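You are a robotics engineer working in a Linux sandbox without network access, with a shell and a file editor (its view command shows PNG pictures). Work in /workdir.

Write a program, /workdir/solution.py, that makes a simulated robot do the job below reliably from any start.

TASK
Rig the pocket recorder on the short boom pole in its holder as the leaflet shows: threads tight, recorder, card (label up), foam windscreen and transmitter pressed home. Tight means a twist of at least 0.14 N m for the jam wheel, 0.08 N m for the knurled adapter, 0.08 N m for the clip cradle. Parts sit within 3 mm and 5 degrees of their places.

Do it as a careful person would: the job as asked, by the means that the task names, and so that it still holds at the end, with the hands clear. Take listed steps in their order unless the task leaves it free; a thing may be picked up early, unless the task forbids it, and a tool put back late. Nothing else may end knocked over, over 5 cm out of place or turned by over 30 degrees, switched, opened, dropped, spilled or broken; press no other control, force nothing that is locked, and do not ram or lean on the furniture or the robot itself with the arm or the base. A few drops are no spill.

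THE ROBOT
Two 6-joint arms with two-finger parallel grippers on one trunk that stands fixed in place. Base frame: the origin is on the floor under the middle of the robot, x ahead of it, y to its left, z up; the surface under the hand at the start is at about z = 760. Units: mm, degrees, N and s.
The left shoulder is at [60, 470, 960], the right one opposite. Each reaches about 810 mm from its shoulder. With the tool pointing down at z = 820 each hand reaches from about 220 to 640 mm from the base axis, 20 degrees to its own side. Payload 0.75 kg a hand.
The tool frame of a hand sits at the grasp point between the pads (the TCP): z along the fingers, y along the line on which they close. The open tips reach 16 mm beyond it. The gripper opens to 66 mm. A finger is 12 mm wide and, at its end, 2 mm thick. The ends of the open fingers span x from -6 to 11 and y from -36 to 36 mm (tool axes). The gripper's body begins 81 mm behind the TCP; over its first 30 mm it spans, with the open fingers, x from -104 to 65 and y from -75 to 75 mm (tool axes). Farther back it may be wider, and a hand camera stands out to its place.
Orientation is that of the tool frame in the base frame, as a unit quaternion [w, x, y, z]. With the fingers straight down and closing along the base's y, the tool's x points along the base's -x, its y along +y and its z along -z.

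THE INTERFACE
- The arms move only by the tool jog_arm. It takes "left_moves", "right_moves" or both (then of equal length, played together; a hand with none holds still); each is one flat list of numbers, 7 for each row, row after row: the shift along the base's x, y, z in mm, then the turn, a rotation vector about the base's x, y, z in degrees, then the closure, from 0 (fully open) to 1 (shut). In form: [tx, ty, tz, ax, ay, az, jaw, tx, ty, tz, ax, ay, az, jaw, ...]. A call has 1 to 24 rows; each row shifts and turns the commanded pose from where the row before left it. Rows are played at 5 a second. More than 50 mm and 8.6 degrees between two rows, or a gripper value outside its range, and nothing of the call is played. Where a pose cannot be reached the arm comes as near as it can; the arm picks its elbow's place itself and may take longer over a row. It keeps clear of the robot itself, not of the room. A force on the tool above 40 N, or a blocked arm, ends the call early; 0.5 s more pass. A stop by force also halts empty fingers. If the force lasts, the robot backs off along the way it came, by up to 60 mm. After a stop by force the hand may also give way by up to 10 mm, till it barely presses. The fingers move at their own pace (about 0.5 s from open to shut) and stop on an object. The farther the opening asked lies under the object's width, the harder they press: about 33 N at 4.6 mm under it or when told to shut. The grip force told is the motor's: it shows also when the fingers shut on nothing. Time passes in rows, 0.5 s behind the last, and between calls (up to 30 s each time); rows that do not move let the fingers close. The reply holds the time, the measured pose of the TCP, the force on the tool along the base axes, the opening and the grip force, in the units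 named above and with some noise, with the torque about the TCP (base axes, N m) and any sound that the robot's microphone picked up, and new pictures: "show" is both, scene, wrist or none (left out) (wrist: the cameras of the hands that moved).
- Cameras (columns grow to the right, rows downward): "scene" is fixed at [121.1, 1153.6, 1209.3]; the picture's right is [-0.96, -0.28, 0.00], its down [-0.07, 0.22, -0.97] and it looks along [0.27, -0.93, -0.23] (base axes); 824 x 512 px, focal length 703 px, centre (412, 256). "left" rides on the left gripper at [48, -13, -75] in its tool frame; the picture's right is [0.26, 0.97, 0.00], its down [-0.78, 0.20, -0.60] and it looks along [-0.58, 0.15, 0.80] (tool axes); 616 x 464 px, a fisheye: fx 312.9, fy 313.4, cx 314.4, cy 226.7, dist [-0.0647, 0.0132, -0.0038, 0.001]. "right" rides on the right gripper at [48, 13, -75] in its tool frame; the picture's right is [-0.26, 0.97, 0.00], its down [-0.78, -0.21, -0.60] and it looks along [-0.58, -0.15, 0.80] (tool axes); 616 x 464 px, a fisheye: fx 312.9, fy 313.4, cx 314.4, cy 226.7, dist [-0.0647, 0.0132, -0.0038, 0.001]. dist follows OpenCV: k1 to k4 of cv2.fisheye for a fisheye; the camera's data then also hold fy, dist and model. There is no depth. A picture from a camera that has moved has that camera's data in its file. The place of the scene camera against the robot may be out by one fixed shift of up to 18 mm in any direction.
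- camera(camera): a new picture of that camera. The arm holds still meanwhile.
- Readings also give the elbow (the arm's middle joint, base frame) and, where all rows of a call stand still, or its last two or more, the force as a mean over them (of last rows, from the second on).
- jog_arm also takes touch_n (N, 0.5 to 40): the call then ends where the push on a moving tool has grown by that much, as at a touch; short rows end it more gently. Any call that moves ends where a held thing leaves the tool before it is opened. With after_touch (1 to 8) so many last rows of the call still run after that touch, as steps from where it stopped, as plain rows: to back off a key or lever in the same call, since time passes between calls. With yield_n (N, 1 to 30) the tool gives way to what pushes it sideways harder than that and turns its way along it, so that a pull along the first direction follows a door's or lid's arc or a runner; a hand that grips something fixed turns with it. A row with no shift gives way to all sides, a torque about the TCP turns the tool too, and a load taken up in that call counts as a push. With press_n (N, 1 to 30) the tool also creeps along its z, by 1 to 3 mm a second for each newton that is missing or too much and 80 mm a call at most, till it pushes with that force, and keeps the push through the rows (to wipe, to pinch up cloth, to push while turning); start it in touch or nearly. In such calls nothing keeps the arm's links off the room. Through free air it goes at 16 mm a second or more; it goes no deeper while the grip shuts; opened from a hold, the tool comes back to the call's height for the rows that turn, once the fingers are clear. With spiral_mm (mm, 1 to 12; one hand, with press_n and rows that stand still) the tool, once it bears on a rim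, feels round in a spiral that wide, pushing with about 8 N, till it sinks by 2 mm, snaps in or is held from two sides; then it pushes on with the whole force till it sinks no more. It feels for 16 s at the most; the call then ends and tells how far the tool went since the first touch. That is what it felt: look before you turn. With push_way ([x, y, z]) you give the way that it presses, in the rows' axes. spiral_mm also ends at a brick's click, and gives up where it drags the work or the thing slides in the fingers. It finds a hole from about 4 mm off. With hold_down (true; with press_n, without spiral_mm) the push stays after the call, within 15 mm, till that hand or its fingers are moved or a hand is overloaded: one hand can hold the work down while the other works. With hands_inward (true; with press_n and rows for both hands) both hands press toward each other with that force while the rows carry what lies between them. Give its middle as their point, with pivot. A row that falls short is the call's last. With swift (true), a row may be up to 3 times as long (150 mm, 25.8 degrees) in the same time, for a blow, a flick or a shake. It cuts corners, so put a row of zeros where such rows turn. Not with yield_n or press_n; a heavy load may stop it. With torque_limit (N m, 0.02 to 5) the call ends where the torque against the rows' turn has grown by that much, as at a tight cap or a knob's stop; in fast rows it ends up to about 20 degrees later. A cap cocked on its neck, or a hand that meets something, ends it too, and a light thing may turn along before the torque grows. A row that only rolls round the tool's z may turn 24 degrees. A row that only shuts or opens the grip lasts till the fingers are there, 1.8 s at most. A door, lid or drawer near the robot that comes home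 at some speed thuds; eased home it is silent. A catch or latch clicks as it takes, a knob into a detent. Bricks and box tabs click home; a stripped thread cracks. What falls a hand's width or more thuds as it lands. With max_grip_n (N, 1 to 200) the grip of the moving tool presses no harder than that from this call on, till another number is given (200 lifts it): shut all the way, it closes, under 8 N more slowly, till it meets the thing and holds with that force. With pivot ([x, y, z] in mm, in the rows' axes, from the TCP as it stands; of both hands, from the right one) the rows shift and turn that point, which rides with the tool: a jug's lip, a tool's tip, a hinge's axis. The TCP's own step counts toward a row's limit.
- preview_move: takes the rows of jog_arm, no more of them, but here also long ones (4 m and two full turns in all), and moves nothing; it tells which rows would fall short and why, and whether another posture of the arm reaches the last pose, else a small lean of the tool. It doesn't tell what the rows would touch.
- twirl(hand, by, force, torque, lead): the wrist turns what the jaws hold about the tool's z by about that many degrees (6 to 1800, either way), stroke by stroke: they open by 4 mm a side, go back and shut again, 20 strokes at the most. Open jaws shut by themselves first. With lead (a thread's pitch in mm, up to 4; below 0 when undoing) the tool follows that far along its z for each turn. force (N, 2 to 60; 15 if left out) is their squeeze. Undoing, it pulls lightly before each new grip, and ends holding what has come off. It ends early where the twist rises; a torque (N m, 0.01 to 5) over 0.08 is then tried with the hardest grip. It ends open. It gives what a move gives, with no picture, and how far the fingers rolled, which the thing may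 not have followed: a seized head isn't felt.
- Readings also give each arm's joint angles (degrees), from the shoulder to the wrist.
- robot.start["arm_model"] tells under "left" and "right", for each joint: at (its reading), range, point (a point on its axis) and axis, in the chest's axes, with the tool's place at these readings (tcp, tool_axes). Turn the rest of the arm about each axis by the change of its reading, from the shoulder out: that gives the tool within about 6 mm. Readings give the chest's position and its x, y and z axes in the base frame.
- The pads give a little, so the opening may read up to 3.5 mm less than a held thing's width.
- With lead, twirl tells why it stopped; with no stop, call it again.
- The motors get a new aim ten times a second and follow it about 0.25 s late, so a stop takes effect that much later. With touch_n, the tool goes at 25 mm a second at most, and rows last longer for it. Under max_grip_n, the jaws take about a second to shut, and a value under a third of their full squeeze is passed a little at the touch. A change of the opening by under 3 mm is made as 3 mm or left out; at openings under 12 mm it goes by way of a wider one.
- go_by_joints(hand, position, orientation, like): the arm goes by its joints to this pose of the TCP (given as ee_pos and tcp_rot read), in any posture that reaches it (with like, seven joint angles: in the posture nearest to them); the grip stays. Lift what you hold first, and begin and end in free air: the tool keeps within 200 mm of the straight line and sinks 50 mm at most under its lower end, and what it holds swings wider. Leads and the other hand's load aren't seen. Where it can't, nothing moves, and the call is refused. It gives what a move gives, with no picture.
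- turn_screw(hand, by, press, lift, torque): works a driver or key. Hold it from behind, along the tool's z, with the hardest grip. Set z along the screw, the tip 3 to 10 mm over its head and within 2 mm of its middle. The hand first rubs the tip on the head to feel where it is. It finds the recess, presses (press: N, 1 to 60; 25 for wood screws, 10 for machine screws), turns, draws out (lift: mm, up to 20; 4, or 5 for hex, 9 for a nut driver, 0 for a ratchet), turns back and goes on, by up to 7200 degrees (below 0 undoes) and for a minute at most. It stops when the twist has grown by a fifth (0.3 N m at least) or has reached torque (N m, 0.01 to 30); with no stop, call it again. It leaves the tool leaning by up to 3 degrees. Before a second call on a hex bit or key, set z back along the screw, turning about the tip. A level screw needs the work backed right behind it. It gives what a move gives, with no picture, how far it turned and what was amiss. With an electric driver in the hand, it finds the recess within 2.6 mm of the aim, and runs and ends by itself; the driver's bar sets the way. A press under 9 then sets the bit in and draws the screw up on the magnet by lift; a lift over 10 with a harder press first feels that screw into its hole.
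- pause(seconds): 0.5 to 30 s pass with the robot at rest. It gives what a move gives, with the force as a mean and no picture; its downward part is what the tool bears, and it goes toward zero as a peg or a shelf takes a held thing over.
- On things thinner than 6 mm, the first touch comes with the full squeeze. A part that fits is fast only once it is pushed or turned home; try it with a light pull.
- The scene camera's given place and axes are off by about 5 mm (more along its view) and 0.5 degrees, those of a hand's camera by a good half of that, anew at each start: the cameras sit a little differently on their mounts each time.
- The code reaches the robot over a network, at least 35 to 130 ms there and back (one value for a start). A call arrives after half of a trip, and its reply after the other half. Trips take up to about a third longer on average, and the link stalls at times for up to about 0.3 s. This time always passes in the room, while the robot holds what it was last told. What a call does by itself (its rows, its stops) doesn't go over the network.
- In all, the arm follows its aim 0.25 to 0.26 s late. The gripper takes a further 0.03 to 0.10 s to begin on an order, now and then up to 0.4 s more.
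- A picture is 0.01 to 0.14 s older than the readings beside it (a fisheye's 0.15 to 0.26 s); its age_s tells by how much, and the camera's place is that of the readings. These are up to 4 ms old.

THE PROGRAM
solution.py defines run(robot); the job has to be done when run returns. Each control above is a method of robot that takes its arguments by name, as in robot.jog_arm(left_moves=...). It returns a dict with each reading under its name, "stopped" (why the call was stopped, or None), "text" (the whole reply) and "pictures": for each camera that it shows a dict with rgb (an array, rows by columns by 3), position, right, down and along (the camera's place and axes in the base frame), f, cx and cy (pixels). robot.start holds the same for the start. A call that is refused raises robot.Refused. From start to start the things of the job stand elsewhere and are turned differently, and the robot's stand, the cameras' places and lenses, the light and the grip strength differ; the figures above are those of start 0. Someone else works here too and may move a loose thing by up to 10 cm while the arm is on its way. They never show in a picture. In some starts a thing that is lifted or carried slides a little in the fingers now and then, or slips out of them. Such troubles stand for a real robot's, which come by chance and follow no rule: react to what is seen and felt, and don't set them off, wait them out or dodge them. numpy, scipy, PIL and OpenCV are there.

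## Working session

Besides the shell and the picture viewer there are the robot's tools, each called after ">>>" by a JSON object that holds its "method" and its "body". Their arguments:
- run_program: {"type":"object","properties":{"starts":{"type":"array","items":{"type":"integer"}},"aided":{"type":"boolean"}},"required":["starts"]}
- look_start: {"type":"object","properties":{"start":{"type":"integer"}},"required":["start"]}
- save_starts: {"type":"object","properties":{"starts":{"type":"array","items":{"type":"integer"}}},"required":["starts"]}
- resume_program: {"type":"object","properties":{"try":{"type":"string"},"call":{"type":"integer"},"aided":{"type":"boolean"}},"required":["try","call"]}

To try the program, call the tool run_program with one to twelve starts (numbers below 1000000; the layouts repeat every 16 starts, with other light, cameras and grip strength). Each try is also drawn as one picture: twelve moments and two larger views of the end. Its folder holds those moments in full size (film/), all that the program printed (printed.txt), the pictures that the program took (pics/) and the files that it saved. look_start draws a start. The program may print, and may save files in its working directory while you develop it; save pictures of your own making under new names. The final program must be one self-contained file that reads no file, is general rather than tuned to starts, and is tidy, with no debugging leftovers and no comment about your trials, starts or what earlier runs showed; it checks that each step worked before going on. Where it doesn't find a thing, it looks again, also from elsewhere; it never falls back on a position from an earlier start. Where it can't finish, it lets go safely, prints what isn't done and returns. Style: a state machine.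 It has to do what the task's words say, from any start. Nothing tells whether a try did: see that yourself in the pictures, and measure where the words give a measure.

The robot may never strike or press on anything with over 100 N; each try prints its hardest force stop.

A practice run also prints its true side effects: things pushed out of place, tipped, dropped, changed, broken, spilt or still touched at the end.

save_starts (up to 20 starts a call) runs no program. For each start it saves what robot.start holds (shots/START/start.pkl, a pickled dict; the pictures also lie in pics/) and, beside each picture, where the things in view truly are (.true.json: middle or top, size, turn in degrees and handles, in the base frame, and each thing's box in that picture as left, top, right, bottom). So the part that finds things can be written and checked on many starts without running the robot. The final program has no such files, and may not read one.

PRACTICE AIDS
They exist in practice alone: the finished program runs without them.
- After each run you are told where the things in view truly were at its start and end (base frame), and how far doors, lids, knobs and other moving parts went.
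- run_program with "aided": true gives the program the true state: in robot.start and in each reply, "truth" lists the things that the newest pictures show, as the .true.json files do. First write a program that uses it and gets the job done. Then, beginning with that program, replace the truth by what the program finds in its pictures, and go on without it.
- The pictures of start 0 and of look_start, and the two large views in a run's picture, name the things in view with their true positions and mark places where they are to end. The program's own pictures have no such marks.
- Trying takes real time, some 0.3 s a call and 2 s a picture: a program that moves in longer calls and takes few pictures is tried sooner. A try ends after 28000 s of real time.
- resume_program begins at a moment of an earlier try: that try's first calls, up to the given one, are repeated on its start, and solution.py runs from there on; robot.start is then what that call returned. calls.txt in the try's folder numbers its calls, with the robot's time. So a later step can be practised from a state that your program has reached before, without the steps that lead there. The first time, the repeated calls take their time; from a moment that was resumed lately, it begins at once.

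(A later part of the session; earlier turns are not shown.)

```bash
cd /workdir; ls; wc -l src/*.py; ls dev; cat src/10_geometry.py
```

```text
dev
pics
runs
shots
solution.py
src
start0
  184 src/10_geometry.py
  239 src/20_board.py
   99 src/30_calibration.py
  128 src/40_shapes.py
  158 src/45_fitting.py
  143 src/48_finding.py
   58 src/50_room.py
  219 src/55_hand.py
  172 src/60_bench.py
  206 src/70_handling.py
   55 src/80_rigging.py
 1661 total
arm0.py
base.py
build.py
e1.py
e10.py
e11.py
e12.py
e13.py
e14.py
e15.py
e2.py
e3.py
e4.py
e5.py
e6.py
e7.py
e8.py
e9.py
ed.py
grid0.py
grid1.py
grid2.py
lib.py
loc004.pkl
n.sh
rec.py
shapefit.py
t1.py
t10.py
t11.py
t12.py
t13.py
t14.py
t15.py
t2.py
t3.py
t4.py
t5.py
t6.py
t7.py
t8.py
t9.py
tools.py
x.py
"""Rig the pocket recorder on the short boom pole.

All planning is done in the frame of the work board (origin in the middle of its top, x away from the robot, z up).
The board's printed grid tells where a hand camera truly is; parts are found by fitting their outlines.
Units are mm, degrees, N and s.
"""
import math

import cv2
import numpy as np
from scipy.spatial import ConvexHull, cKDTree
from scipy.spatial.transform import Rotation

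# ----------------------------------------------------------------------------------------------------------------------
# Geometry
# ----------------------------------------------------------------------------------------------------------------------
EX, EY, EZ = np.eye(3)


class Trouble(Exception):
    """A step did not work; it may be tried again."""


def norm(v):
    return np.linalg.norm(v, axis=-1)


def unit(v):
    v = np.asarray(v, float)
    return v / (norm(v)[..., None] + 1e-12)


def wrap(degrees):
    return (np.asarray(degrees) + 180.0) % 360.0 - 180.0


def turn(vector):
    """Rotation matrix of a rotation vector in degrees."""
    return cv2.Rodrigues(np.radians(np.asarray(vector, float)))[0]


def turn_of(matrix):
    """Rotation vector in degrees of a rotation matrix."""
    return np.degrees(Rotation.from_matrix(matrix).as_rotvec())


def about(axis, degrees):
    """Rotation matrices about coordinate axis 0, 1 or 2, for one angle or an array of angles."""
    angle = np.radians(np.asarray(degrees, float))
    i, j = (axis + 1) % 3, (axis + 2) % 3
    out = np.zeros(angle.shape + (3, 3))
    out[..., axis, axis] = 1.0
    out[..., i, i] = out[..., j, j] = np.cos(angle)
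    out[..., j, i] = np.sin(angle)
    out[..., i, j] = -np.sin(angle)
    return out


def pose(position=(0.0, 0.0, 0.0), rotation=None):
    """Homogeneous matrices from positions and rotations."""
    position = np.asarray(position, float)
    rotation = np.eye(3) if rotation is None else np.asarray(rotation, float)
    out = np.zeros(np.broadcast_shapes(position.shape[:-1], rotation.shape[:-2]) + (4, 4))
    out[..., :3, :3] = rotation
    out[..., :3, 3] = position
    out[..., 3, 3] = 1.0
    return out


def inverse(frame):
    back = np.swapaxes(frame[..., :3, :3], -1, -2)
    return pose(-(back @ frame[..., :3, 3:])[..., 0], back)


def apply(frame, points):
    return np.asarray(points, float) @ np.swapaxes(frame[..., :3, :3], -1, -2) + (
        frame[:3, 3] if frame.ndim == 2 else frame[..., None, :3, 3])


def shifted(frame, shift):
    return pose(shift) @ frame


def nudged(frame, step):
    """A frame moved by six numbers (shift and rotation vector) given in its own axes."""
    return frame @ pose(step[:3], turn(step[3:]))


def step_to(frame, other):
    """The six numbers that nudge one frame into another."""
    local = inverse(frame) @ other
    return np.r_[local[:3, 3], turn_of(local[:3, :3])]


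def swung(frame, centre, vector):
    """A frame turned about a point by a rotation vector."""
    return pose(centre, turn(vector)) @ pose(-np.asarray(centre, float)) @ frame


def flat(x, y, z, yaw):
    return pose((x, y, z), about(2, yaw))


def yaw_of(frame):
    return math.degrees(math.atan2(frame[1, 0], frame[0, 0]))


def tilt_of(frame):
    return math.degrees(math.acos(np.clip(frame[2, 2], -1.0, 1.0)))


def between(first, second, share):
    step = step_to(first, second)
    return nudged(first, step * share)


def jacobian(function, x, delta=0.01):
    value = function(x)
    return value, np.stack([(function(x + delta * e) - value) / delta for e in np.eye(len(x))], axis=-1)


class Kinematics:
    """Closed-form model of one arm. Both arms use the joint signs of an arm whose roll axes point outward."""
    JOINTS = [0, 1, 3, 4, 5, 6]

    def __init__(self, model, chest):
        at = np.array(model["at"])[self.JOINTS]
        points = np.array(model["point"])[self.JOINTS] + np.array(chest)
        axes = np.array(model["axis"])[self.JOINTS]
        self.sign = np.ones(6)
        self.sign[0] = np.sign(axes[0, 2])
        self.sign[3] = np.sign(axes[3] @ (points[4] - points[2]))
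        self.sign[5] = np.sign(axes[5] @ np.array(model["tool_axes"][2]))
        self.limits = np.sort(np.array(model["range"])[self.JOINTS] * self.sign[:, None], axis=1)
        self.shoulder = points[1]
        upper = points[2] - points[1]
        self.upper, self.fore = norm(upper), norm(points[4] - points[2])
        self.tool = norm(np.array(model["tcp"]) + np.array(chest) - points[4])
        heading = math.radians(at[0] * self.sign[0])
        ahead = upper[0] * math.cos(heading) + upper[1] * math.sin(heading)
        self.crank = math.degrees(math.atan2(ahead, upper[2])) - at[1]

    def elbow_and_wrist(self, q):
        waist = about(2, q[..., 0])
        elbow = self.shoulder + self.upper * (waist @ about(1, q[..., 1] + self.crank))[..., 2]
        forearm = waist @ about(1, q[..., 1] + q[..., 2])
        return elbow, elbow + self.fore * forearm[..., 2], forearm

    def forward(self, q):
        _, wrist, forearm = self.elbow_and_wrist(q)
        rotation = forearm @ about(2, q[..., 3]) @ about(1, q[..., 4]) @ about(2, q[..., 5])
        return pose(wrist + self.tool * rotation[..., 2], rotation)

    def backward(self, frame):
        """Joint angles for tool frames, always with the wrist bent the same way. Beyond reach the arm is stretched."""
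        rotation = frame[..., :3, :3]
        reach = frame[..., :3, 3] - self.tool * rotation[..., 2] - self.shoulder
        cosine = (norm(reach) ** 2 - self.upper ** 2 - self.fore ** 2) / (2 * self.upper * self.fore)
        bend = np.arccos(np.clip(cosine, -1.0, 1.0))
        waist = np.degrees(np.arctan2(reach[..., 1], reach[..., 0]))
        lift = np.degrees(np.arctan2(norm(reach[..., :2]), reach[..., 2])
                          - np.arctan2(self.fore * np.sin(bend), self.upper + self.fore * np.cos(bend))) - self.crank
        elbow = np.degrees(bend) + self.crank
        rest = np.swapaxes(about(2, waist) @ about(1, lift + elbow), -1, -2) @ rotation
        roll = np.degrees(np.arctan2(rest[..., 1, 2], rest[..., 0, 2]))
        pitch = np.degrees(np.arccos(np.clip(rest[..., 2, 2], -1.0, 1.0)))
        spin = np.degrees(np.arctan2(rest[..., 2, 1], -rest[..., 2, 0]))
        return np.stack([waist, lift, elbow, roll, pitch, spin], axis=-1)

    def slack(self, q):
        """Degrees to the nearest joint limit; elbow and wrist count from bends that still steer well."""
        margin = np.minimum(q - self.limits[:, 0], self.limits[:, 1] - q).min(axis=-1)
        return np.minimum(margin, np.minimum(q[..., 2] - self.crank - 16.0, q[..., 4] - 10.0))

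    def read(self, reply, side):
        """Joint angles from all the rounded readings of a reply."""
        coarse = np.array(reply[side + "_joint angles"])[self.JOINTS] * self.sign
        w, x, y, z = reply[side + "_tcp_rot"]
        told = pose(reply[side + "_ee_pos"], Rotation.from_quat([x, y, z, w]).as_matrix())
        weight = np.array([10.0, 10.0, 10.0, 15.0, 15.0, 15.0])
        error, slope = jacobian(lambda q: step_to(told, self.forward(q)) * weight, coarse)
        return coarse - np.linalg.solve(slope.T @ slope + 20.0 ** 2 * np.eye(6), slope.T @ error)
```

```bash
cd /workdir; cat src/40_shapes.py src/45_fitting.py
```

```text
# ----------------------------------------------------------------------------------------------------------------------
# Shapes of the parts, as convex pieces and flat marks
# ----------------------------------------------------------------------------------------------------------------------
def corners(x, y, z):
    return np.array([(a, b, c) for a in x for b in y for c in z], float)


def rounded(x, y, z, radius):
    """Points on a box with rounded edges."""
    ways = unit(corners((0, 1, 2.4), (0, 1, 2.4), (0, 1, 2.4))[1:])
    low, high = np.array([x, y, z], float).T
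    signs = corners((-1, 1), (-1, 1), (-1, 1))
    centres = (low + high) / 2 + signs * ((high - low) / 2 - radius)
    return np.unique((centres[:, None] + radius * signs[:, None] * ways).reshape(-1, 3).round(3), axis=0)


def ring(radius, centre, axis=2, count=32):
    angle = np.linspace(0, 2 * np.pi, count, endpoint=False)
    circle = np.stack([np.cos(angle), np.sin(angle), 0 * angle], axis=1)
    return radius * np.roll(circle, (axis + 1) % 3, axis=1) + centre


def lathe(*profile):
    """Points of a body of revolution about z, from (radius, height) pairs."""
    return np.vstack([ring(radius, (0, 0, height)) for radius, height in profile])


class Piece:
    """A convex solid, or with `facing` a flat mark that shows from one side. `tint` names its colour, if it has one."""

    def __init__(self, points, tint, facing=None):
        self.points, self.tint, self.facing = np.asarray(points, float), tint, facing
        self.centre = self.points.mean(axis=0)
        if facing is None:
            hull = ConvexHull(self.points)
            self.points = self.points[hull.vertices]
            self.planes = np.unique(hull.equations.round(4), axis=0)

    def outline(self, eye):
        """The corners of the outline as seen from a point, counter-clockwise."""
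        view = unit(self.centre - eye)
        if self.facing is not None and view @ self.facing > -0.2:
            return self.points[:0]
        side = unit(np.cross(view, EX if abs(view[0]) < 0.8 else EY))
        local = (self.points - eye) @ np.column_stack([side, np.cross(view, side), view])
        spots = local[:, :2] / np.maximum(local[:, 2:], 1.0)
        return self.points[cv2.convexHull((1000 * spots).astype(np.float32), returnPoints=False)[:, 0]]

    def covers(self, eye, points, margin):
        """Which points lie within or behind this solid, grown by a margin."""
        start = self.planes[:, :3] @ eye + self.planes[:, 3] - margin
        rate = (points - eye) @ self.planes[:, :3].T
        with np.errstate(divide="ignore", invalid="ignore"):
            crossing = -start / rate
        enter = np.where(rate < 0, crossing, 0.0).max(axis=1)
        leave = np.where(rate > 0, crossing, 1.0).min(axis=1)
        return enter < np.minimum(leave, 1.0)


def mirrored(points):
    points = np.array(points, float)
    return np.vstack([points, points * (-1, 1, 1)])


def slab(outline, low, high):
    return np.array([(x, y, z) for x, y in outline for z in (low, high)], float)


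WHEEL_HEIGHT, ADAPTER_BODY, ADAPTER_HEIGHT = 9.2, 16.8, 23.6
STUD_SHOULDER, STUD_TOP = 85.7, 101.2
CRADLE_FLOOR = 19.5
SLOT = np.array([26.0, 23.4, 16.1])
JACK = np.array([0.0, -55.1, 18.2])
PORT_MARKS = {"card": [Piece(SLOT + corners((0.1,), (-13.5, 13.5), (-2.3, 2.3)), "dark", EX)],
              "transmitter": [Piece(ring(2.2, JACK - 0.1 * EY, axis=1), "dark", -EY)]}

SHAPES = {
    # Origin on the board, below the stud.
    "stud": [Piece(lathe((4.8, STUD_SHOULDER), (4.8, STUD_TOP)), "any"),
             Piece(lathe((8.5, 56.4), (8.5, STUD_SHOULDER - 0.7), (7.8, STUD_SHOULDER)), "any"),
             Piece(ring(4.7, (0, 0, STUD_TOP)), "any", EZ),
             Piece(rounded((-10.5, 10.5), (-13.7, 13.7), (28.4, 56.4), 3.5), "dark")],
    "holder": [Piece(corners((-54.5, 54.5), (-54, 310), (0, 8)), "dark"),
               Piece(np.vstack([ring(16, (0, y, 42.5), axis=1) for y in (225, 375)]), "dark"),
               Piece(np.vstack([ring(12, (0, y, 42.5), axis=1) for y in (-13, 225)]), "dark"),
               Piece(lathe((8.5, 8), (8.5, STUD_TOP)), "any")],
    # Origin in the middle of the lower face.
    "wheel": [Piece(lathe((22.9, 0), (23.95, 1), (23.95, WHEEL_HEIGHT - 1), (22.9, WHEEL_HEIGHT)), "red"),
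              Piece(ring(4.9, (0, 0, WHEEL_HEIGHT)), "any", EZ), Piece(ring(4.9, (0, 0, 0)), "any", -EZ)],
    # Origin in the mouth of the bore, z toward the screw.
    "adapter": [Piece(lathe((8.5, 0), (9.1, 0.6), (9.1, ADAPTER_BODY - 0.6), (8.5, ADAPTER_BODY)), "brass"),
                Piece(lathe((3.0, ADAPTER_BODY), (3.0, ADAPTER_HEIGHT)), "steel"),
                Piece(ring(4.8, (0, 0, 0)), "dark", -EZ), Piece(ring(8.9, (0, 0, ADAPTER_BODY)), "brass", EZ)],
    # Origin in the mouth of the threaded boss, y toward the nose.
    "cradle": [Piece(mirrored(slab([(29.2, -49.6), (29.2, -16), (16.5, 42), (15.2, 44.3), (12.3, 45.5)],
                                   CRADLE_FLOOR - 3.5, CRADLE_FLOOR)), "dark"),
               Piece(corners((27.2, 29.2), (-49.6, -16), (CRADLE_FLOOR - 3.5, 38.5)), "dark"),
               Piece(corners((-27.2, -29.2), (-49.6, -16), (CRADLE_FLOOR - 3.5, 38.5)), "dark"),
               Piece(corners((-29.2, 29.2), (-49.6, -47.4), (CRADLE_FLOOR - 3.5, CRADLE_FLOOR + 4)), "dark"),
               Piece(lathe((10, 0), (10, CRADLE_FLOOR - 3)), "dark")],
    # Origin in the middle of the underside, y toward the microphones.
    "recorder": [Piece(rounded((-26, 26), (-55.1, 55.1), (0, 30.2), 3.9), "pale"),
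                 Piece(corners((-19.5, 19.5), (55, 59.5), (4, 26)), "dark"),
                 Piece(corners((-19, 19), (59.5, 80), (5, 25)), None),
                 Piece(corners((-20.9, 20.9), (13.6, 41.3), (30.4,)), "dark", EZ),
                 Piece(corners((-18.3, 18.3), (16.2, 38.8), (30.5,)), "bright", EZ),
                 Piece(ring(6.5, (0, -3.75, 30.5)), "red", EZ)]
    + [Piece(ring(4.1, (x, -21.85, 30.5)), "dark", EZ) for x in (-14.05, 0, 14.05)]
    + PORT_MARKS["card"] + PORT_MARKS["transmitter"],
    # Origin in the middle of the leading edge, which goes in along -z; the label faces +y.
    "card": [Piece(corners((-12, 12), (-1.05, 1.05), (0, 32)), "brass")],
    # Origin in the middle of the mouth, which goes on along -z.
    "foam": [Piece(np.maximum(rounded((-29.2, 29.2), (-21.3, 21.3), (-3, 46.5), 12), (-99, -99, 0)), "pale"),
             Piece(corners((-20.5, 20.5), (-12, 12), (-0.1,)), "dark", -EZ)],
    # Origin at the tip of the plug, which goes in along -z.
    "transmitter": [Piece(rounded((-10, 10), (-8.1, 8.1), (13.8, 53.9), 2.3), "blue"),
                    Piece(lathe((0.8, 0), (1.6, 1.5), (1.6, 13.8)), "steel")],
}
# Seen end on, the adapter's knurled side mirrors what lies below and gives no edge to trust.
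HELD_SHAPES = dict(SHAPES, adapter=[Piece(SHAPES["adapter"][0].points, None)] + SHAPES["adapter"][1:])
FINGER = [np.array([(-0.8, 0, 14.8), (8.8, 0, 14.8), (-0.8, 1.8, 14.8), (8.8, 1.8, 14.8), (-27.2, 7.5, -57.6),
                    (21, 5, -37), (19.2, 25, -37), (-27.2, 26, -57.6)]),
          np.vstack([ring(8.3, (19.6, y, -49.8), axis=1, count=12) for y in (5.7, 26.5)]),
          corners((-27, 24), (6, 30), (-56, -81))]


def finger_pieces(gap):
    return [Piece((points + (0, gap / 2, 0)) * (1, side, 1), "dark") for points in FINGER for side in (-1, 1)]
# ----------------------------------------------------------------------------------------------------------------------
# Fitting shapes to pictures
# ----------------------------------------------------------------------------------------------------------------------
def step_up(value, low, high):
    return np.clip((value - low) / (high - low), 0.0, 1.0)


def tint_share(colour, tint):
    """How well colours (scaled so that the board has its usual green) match a tint, from 0 to 1."""
    red, green, blue = np.moveaxis(np.log(colour + 4.0), -1, 0)
    grey = (1 - step_up(green - np.maximum(red, blue), 0.07, 0.16)) * (1 - step_up(np.abs(red - blue), 0.25, 0.45))
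    if tint == "red":
        return step_up(red - green, 0.15, 0.4) * step_up(blue - green, -0.5, -0.25)
    if tint == "brass":
        return step_up(green - blue, 0.33, 0.6) * step_up(green - red, -0.45, -0.3)
    if tint == "blue":
        return step_up(blue - red, 0.25, 0.5) * step_up(blue - green, 0.0, 0.15)
    if tint == "pale":
        return 0.3 * step_up(green, 3.2, 3.8) + 0.7 * grey * step_up(green, 3.6, 4.2)
    if tint == "steel":
        return 0.3 + 0.7 * grey
    if tint == "dark":
        return np.maximum(1 - step_up(green, 4.0, 5.0), 0.6 * grey * (1 - step_up(green, 5.0, 5.3)))
    if tint == "bright":
        return step_up(green, 4.0, 5.0)
    return np.ones_like(red)


def dense(polygon, eye, spacing):
    """Points along a closed polygon, so many radians apart as seen from a point, and the directions there."""
    sides, sights = np.roll(polygon, -1, axis=0) - polygon, unit(polygon - eye)
    lengths = norm(np.roll(sights, -1, axis=0) - sights) + 1e-9
    ends = np.cumsum(lengths)
    places = np.arange(max(8, int(ends[-1] / spacing))) + 0.5
    places *= ends[-1] / len(places)
    index = np.searchsorted(ends, places)
    return polygon[index] + sides[index] * (1.0 - (ends[index] - places) / lengths[index])[:, None], unit(sides[index])


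def paint(picture, pieces, frame, grow=0):
    """Mask of the pixels that solid pieces cover."""
    mask = np.zeros(picture.hidden.shape, np.uint8)
    eye = apply(inverse(frame), picture.frame[:3, 3])
    for piece in pieces:
        if piece.facing is None:
            outline = piece.outline(eye)
            sides = np.roll(outline, -1, axis=0) - outline
            points = (outline[:, None] + sides[:, None] * np.linspace(0, 1, 6, endpoint=False)[:, None]).reshape(-1, 3)
            cv2.fillPoly(mask, [picture.pixels(apply(frame, points)).round().astype(np.int32)], 1)
    return cv2.dilate(mask, np.ones((2 * grow + 1, 2 * grow + 1), np.uint8))


class Edges:
    """The visible outline of a shape in one picture, and the edges that the picture shows near it."""

    def __init__(self, picture, pieces, frame, reach, covers=()):
        eye = apply(inverse(frame), picture.frame[:3, 3])
        points, ways, owners = [np.zeros((0, 3))], [np.zeros((0, 3))], [np.zeros(0, int)]
        for index, piece in enumerate(pieces):
            outline = piece.outline(eye)
            if len(outline) < 3 or piece.tint is None:
                continue
            spots, along = dense(outline, eye, 2.5 / picture.focal[0])
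            free = np.ones(len(spots), bool)
            for other in pieces:
                if other is not piece and other.facing is None:
                    free &= ~other.covers(eye, spots, -0.3)
            points.append(spots[free])
            ways.append(along[free])
            owners.append(np.full(free.sum(), index))
        points, ways, owners = np.vstack(points), np.vstack(ways), np.concatenate(owners)
        self.whole = len(points)
        self.picture, self.count = picture, 0
        if not self.whole:
            return
        world = apply(frame, points)
        pixels = picture.pixels(world)
        free = picture.shows(pixels) & (world[:, 2] > -0.5)
        for others, place in covers:
            back = inverse(place)
            for other in others:
                if other.facing is None:
                    free &= ~other.covers(apply(back, picture.frame[:3, 3]), apply(back, world), 0.5)
        self.points, self.owners, self.pixels = points[free], owners[free], pixels[free]
        self.count = int(free.sum())
        if not self.count:
            return
        tangent = unit(picture.pixels(apply(frame, self.points + 0.1 * ways[free])) - self.pixels)
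        self.normals = np.stack([tangent[:, 1], -tangent[:, 0]], axis=1)
        self.search(pieces, tangent, reach)

    def search(self, pieces, tangent, reach):
        steps = np.arange(-reach - 2.0, reach + 2.01, 0.5)
        line = self.pixels[:, None] + steps[:, None] * self.normals[:, None]
        colour = sum(self.picture.sample(self.picture.soft, line + k * tangent[:, None]) for k in (-1, 0, 1)) / 3
        share = np.ones(colour.shape[:2])
        plain = np.zeros(self.count, bool)
        for index in np.unique(self.owners):
            mine = self.owners == index
            share[mine] = tint_share(colour[mine], pieces[index].tint)
            plain[mine] = pieces[index].tint == "any"
        level = np.sqrt(colour)
        change = norm(level[:, 5:-3] - level[:, 3:-5])
        inside, outside = share[:, :-8], share[:, 8:]
        fitting = np.where(plain[:, None], 1.0, inside * (1.0 - 0.75 * outside))
        peak = np.zeros(change.shape, bool)
        peak[:, 1:-1] = (change[:, 1:-1] >= change[:, :-2]) & (change[:, 1:-1] > change[:, 2:])
        strength = peak * np.minimum(np.sqrt(change / 1.2), 1.3) * step_up(change, 0.1, 0.3) * fitting
        strength *= self.picture.sample(self.picture.hidden, line[:, 4:-4], cv2.INTER_NEAREST) == 0
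        best = np.clip((strength * np.exp(-(steps[4:-4] / reach) ** 2)).argmax(axis=1), 1, change.shape[1] - 2)
        rows = np.arange(self.count)
        before, here, after = (change[rows, best + k] for k in (-1, 0, 1))
        self.offset = steps[4:-4][best] + 0.25 * np.clip((before - after) / (before - 2 * here + after - 1e-6), -1, 1)
        self.strength = np.minimum(strength[rows, best], 1.0)

    def slopes(self, frame):
        """Pixels that each point moves outward for a shift (mm) or turn (degrees) in the shape's own axes."""
        moves = np.concatenate([np.broadcast_to(np.eye(3), (self.count, 3, 3)),
                                np.radians(np.cross(np.eye(3), self.points[:, None]))], axis=1)
        pixels = self.picture.pixels(apply(frame, self.points[:, None] + 0.05 * moves))
        return ((pixels - self.pixels[:, None]) * self.normals[:, None]).sum(axis=2) / 0.05


class Fit:
    """A shape's pose from one or more pictures. `spread` is the 6 x 6 covariance of the guess in the shape's axes."""

    def __init__(self, pictures, pieces, guess, spread, reaches=(10, 7, 5, 3, 2, 2), covers=()):
        self.frame, self.spread, self.quality, self.seen = guess, spread, 0.0, 0.0
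        prior = np.linalg.inv(spread)
        for reach in reaches:
            views = [Edges(picture, pieces, self.frame, reach, covers) for picture in pictures]
            views = [view for view in views if view.count >= 8]
            if not views:
                self.quality = self.seen = 0.0
                return
            slope = np.vstack([view.slopes(self.frame) for view in views])
            offset = np.concatenate([view.offset for view in views])
            strength = np.concatenate([view.strength for view in views])
            away, step = step_to(guess, self.frame), np.zeros(6)
            for scale in (0.8 * reach, 0.5 * reach, 0.35 * reach, 0.35 * reach):
                weight = strength / (1 + ((offset - slope @ step) / scale) ** 2) ** 2 / (0.35 * reach + 0.3) ** 2
                information = (slope * weight[:, None]).T @ slope + prior
                step = np.linalg.solve(information, (slope * weight[:, None]).T @ offset - prior @ away)
            self.frame, self.spread = nudged(self.frame, step), np.linalg.inv(information)
            self.quality = float(np.mean(np.minimum(2 * strength, 1.0) * np.exp(-(offset - slope @ step) ** 2)))
            self.seen = max(view.count / view.whole for view in views)
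            self.count = len(offset)


def loose(shift, turning):
    """Covariance from spreads along and about a shape's axes."""
    return np.diag(np.r_[np.broadcast_to(shift, 3), np.broadcast_to(turning, 3)].astype(float) ** 2)


def loose_in_world(frame, shift, turning):
    """The same from spreads along and about the board's axes."""
    both = np.kron(np.eye(2), frame[:3, :3])
    return both.T @ loose(shift, turning) @ both
```

```bash
cd /workdir; cat src/55_hand.py
```

```text
# ----------------------------------------------------------------------------------------------------------------------
# One arm with its gripper and camera
# ----------------------------------------------------------------------------------------------------------------------
OPEN = 66.0


def sag(q):
    """How far the command must lie from a posture to hold it against gravity."""
    upper, fore, _ = gravity_levers(q)
    none = np.zeros_like(upper)
    return np.stack([none, -0.95 * upper - 0.58 * fore, -0.55 * fore, none, none, none], axis=-1)


def row_between(first, second):
    return np.r_[second[:3, 3] - first[:3, 3], turn_of(second[:3, :3] @ first[:3, :3].T)]


def tolerances(way, across, along, angle):
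    """The matrix that scales an error (shift and turn) by what may be missed across a way, along it and in angle."""
    metric = np.eye(6) / angle
    metric[:3, :3] = np.outer(way, way) / along + (np.eye(3) - np.outer(way, way)) / across
    return metric


class Hand:
    """Friction gives each joint a dead band round its command; every move takes that band up ahead of the joint."""
    PLAY = np.array([0.25, 0.65, 0.52, 0.23, 0.12, 0.28])
    STIFFNESS = np.array([1.2, 3.0, 4.5, 1.8, 1.6, 1.0])
    JUMPINESS = 0.2

    def __init__(self, robot, side, board):
        self.robot, self.side = robot, side
        self.kinematics = Kinematics(robot.start["arm_model"][side], robot.start["chest position"])
        self.calibration = Calibration(self.kinematics, side, board)
        self.read(robot.start)
        self.aim = self.q + sag(self.q)
        self.jaw = OPEN
        self.squeeze = 200.0
        self.gain = np.ones(3, np.float32)
        self.load, self.seat = None, np.eye(4)

    def read(self, reply):
        self.q = self.kinematics.read(reply, self.side)
        self.gap = reply[self.side + "_finger_gap"]
        self.pinch = reply[self.side + "_finger_force"]
        self.force = np.array(reply[self.side + "_ft_force"])
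        self.moment = np.array(reply[self.side + "_moment"])
        self.stopped, self.text = reply.get("stopped"), reply.get("text", "")

    @property
    def tool(self):
        return self.calibration.tool(self.q)

    @property
    def part(self):
        return self.tool @ self.seat

    def joints(self, frames):
        """Readings for tool frames near the present posture, with what the latest picture showed."""
        return self.calibration.joints(inverse(self.calibration.remainder(self.q)) @ frames)

    def send(self, aims, jaws, **options):
        """Play commanded postures, one to a row (more where a row would be too long). True if all were played."""
        steps, last = [], self.aim
        for aim, jaw in zip(aims, jaws):
            row = row_between(*self.kinematics.forward(np.array([last, aim])))
            count = int(max(norm(row[:3]) / 44.0, norm(row[3:]) / 8.0, np.abs(aim - last).max() / 14.0)) + 1
            steps += [(last + (aim - last) * (k + 1) / count, jaw) for k in range(count)]
            last = aim
        for first in range(0, len(steps), 24):
            part = steps[first:first + 24]
            postures = np.array([self.aim] + [aim for aim, _ in part])
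            frames = self.kinematics.forward(postures)
            rows = [np.r_[row_between(a, b), np.clip(1.0 - jaw / OPEN, 0.0, 1.0)]
                    for a, b, (_, jaw) in zip(frames, frames[1:], part)]
            reply = self.robot.jog_arm(**{self.side + "_moves": [float(x) for x in np.ravel(rows)]}, **options)
            self.read(reply)
            self.aim, self.jaw = part[-1]
            if self.stopped or "as far as the arm can" in self.text:
                self.aim = self.q.copy()
                return False
        self.reply = reply
        return True

    def strain(self, point, forces):
        """How far the command must run ahead of the joints for a point of the tool to push with these forces."""
        slope = jacobian(lambda q: apply(self.calibration.tool(q), point), self.q)[1]
        return np.degrees(np.asarray(forces, float) @ slope / 1000.0) / self.STIFFNESS

    def follow(self, path, jaw=None, free=True, rest=0, strain=0.0, **options):
        """Pass through postures, one to a row. In `free` air the outcome corrects what is known of the command."""
        jaw = self.jaw if jaw is None else jaw
        path = np.vstack([self.q, path])
        strain = np.broadcast_to(strain, path[1:].shape)
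        ways, anchor, way = [], self.q, np.zeros(6)
        for q in path[1:]:
            moving = np.abs(q - anchor) > 0.1
            way, anchor = np.where(moving, np.sign(q - anchor), way), np.where(moving, q, anchor)
            ways.append(way)
        aims = list(path[1:] + sag(path[1:]) + np.array(ways) * self.PLAY + strain)
        aims = [self.q + sag(self.q) + 0.7 * ways[0] * self.PLAY + strain[0]] + aims + aims[-1:] * rest
        done = self.send(aims, [jaw] * len(aims), **options)
        if done and free:
            offset = self.aim - self.q - sag(self.q)
            went = way * (self.q - path[0]) > 0.15
            lash = np.where(went | (np.ptp(path, axis=0) > 2.0), way * self.PLAY, np.clip(offset, -self.PLAY, self.PLAY))
            self.aim = self.aim + 0.7 * (lash - offset)
        return done

    def line(self, goal, step=10.0, angle=4.0):
        """Postures along the straight way of the tool to a frame."""
        start = self.tool
        change = step_to(start, goal)
        count = int(max(norm(change[:3]) / step, norm(change[3:]) / angle)) + 1
        return self.joints(np.array([nudged(start, change * (k + 1) / count) for k in range(count)]))

    def slide(self, goal, step=10.0, **options):
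        path = self.line(goal, step)
        if self.kinematics.slack(path).min() < -8.0:
            raise Trouble("out of reach")
        return self.follow(path, **options)

    def miss(self, goal, point):
        return small_steps(self.tool @ pose(point), goal @ pose(point))

    def steering(self, point, metric, errors):
        """Joint steps that undo errors of a point of the tool. The large joints jerk, so few of them are used."""
        here = self.tool @ pose(point)
        slope = metric @ jacobian(lambda q: small_steps(here, self.calibration.tool(q) @ pose(point)), self.q)[1]
        errors, choices = np.atleast_2d(errors) @ metric, []
        for used in corners((0, 1), (0, 1), (0, 1)):
            part = slope * np.r_[used, 1, 1, 1]
            steps = errors @ part @ np.linalg.inv(part.T @ part + 0.05 * np.eye(6))
            jerks = (norm(part.T[:3]) ** 2).sum() * self.JUMPINESS ** 2 / 2
            choices.append((np.mean(norm(errors - steps @ part.T) ** 2) + jerks, steps))
        return min(choices, key=lambda choice: choice[0])[1]

    def settle(self, goal, point=np.zeros(3), way=EZ, across=0.8, along=1.5, angle=1.5, tries=6):
        """Bring a point of the tool to its place within the tolerances across and along a way."""
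        metric = tolerances(way, across, along, angle)
        for _ in range(tries):
            error = self.miss(goal, point)
            if norm(metric @ error) < 1.2:
                return True
            if not self.follow(self.q + self.steering(point, metric, error), rest=1):
                return False
        return norm(metric @ self.miss(goal, point)) < 2.0

    def plunge(self, goal, point, way, circles=()):
        """Press a point of the tool along a way toward its place, then rub round it in circles of these radii."""
        error = self.miss(goal, point)
        side = unit(np.cross(way, EX if abs(way[0]) < 0.8 else EY))
        rubs = [np.r_[radius * turn(way * angle) @ side, 0, 0, 0] for radius in circles for angle in range(0, 360, 45)]
        errors = np.array([0.5 * error, error] + [error + rub for rub in rubs] + [error] * bool(rubs))
        return self.follow(self.q + self.steering(point, tolerances(way, 0.4, 1.5, 2.0), errors), free=False, rest=1)

    def push(self, goal, point, way, force, lead=1.5):
        """Push a point of the tool along the line that leads to its place, with about that force."""
        ahead = self.miss(goal, point)[:3] @ way
        target = self.joints(shifted(goal, (lead - ahead) * way))
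        self.follow([target], free=False, rest=2, strain=self.strain(point, force * way))
        return self.miss(goal, point)[:3] @ way

    def relax(self):
        """Stop pushing on whatever the tool touches."""
        self.follow([self.q], free=False)

    def wait(self, rows=1, **options):
        return self.send([self.aim] * rows, [self.jaw] * rows, **options)

    def grip(self, jaw, squeeze=200.0):
        """Work the fingers and wait until they stand."""
        self.jaw = jaw
        options = {} if squeeze == self.squeeze else {"max_grip_n": squeeze}
        self.squeeze = squeeze
        for _ in range(4):
            before = self.gap
            self.wait(2, **options)
            pressing = jaw < self.gap and self.pinch > 0.7 * min(squeeze, 22.0)
            if pressing or abs(self.gap - jaw) < 1.5 or abs(self.gap - before) < 0.4:
                break

    def look(self, cells=0):
        """A picture with the camera's true pose: from the grid where it shows, else from the joints."""
        self.wait(2)
        picture = Picture(self.robot.camera(camera=self.side)["pictures"][self.side])
        picture.frame = self.tool @ self.calibration.mount
        picture.fingers = picture.hidden = paint(picture, finger_pieces(self.gap), self.tool, 14 if cells else 3)
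        if self.load:
            picture.hidden = picture.hidden | paint(picture, SHAPES[self.load], self.tool @ self.seat, 8)
        green = is_green(picture.soft) & (picture.hidden == 0)
        if green.sum() > 8000:
            self.gain = (BOARD_GREEN / np.median(picture.soft[green], axis=0)).astype(np.float32)
        grid = GridFit(picture, picture.frame)
        if grid.solve(cells):
            doubt = 1.0 + 2.0 * (len(self.calibration.sightings) < 6)
            away = small_steps(picture.frame, grid.frame)
            if cells or (norm(away[:3]) < 5.0 * doubt and norm(away[3:]) < 1.5 * doubt):
                self.calibration.add_sighting(self.q, grid.frame, grid.information)
                picture.frame, picture.located = self.tool @ self.calibration.mount, True
                if grid.support > 400:
                    picture.frame = grid.frame
        picture.soft = picture.soft * self.gain
        picture.hidden = picture.fingers
        picture.tool = picture.frame @ inverse(self.calibration.mount)
        return picture

    def find_fingers(self, picture):
        """Learn from the edges of the open fingers how the camera sits on the tool."""
        masked, picture.hidden = picture.hidden, np.zeros_like(picture.hidden)
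        camera = inverse(self.calibration.mount)
        fingers = [Piece(apply(camera, piece.points), "dark") for piece in finger_pieces(self.gap)[:2]]
        fit = Fit([picture], fingers, picture.frame, loose(4.0, 0.5), (24, 16, 10, 6, 4, 3, 2, 2))
        picture.hidden = masked
        if fit.quality > 0.3:
            mount = inverse(fit.frame @ camera) @ picture.frame
            axes = np.kron(np.eye(2), mount[:3, :3])
            self.calibration.add_seat(mount, axes @ np.linalg.inv(fit.spread) @ axes.T)
        return fit
```

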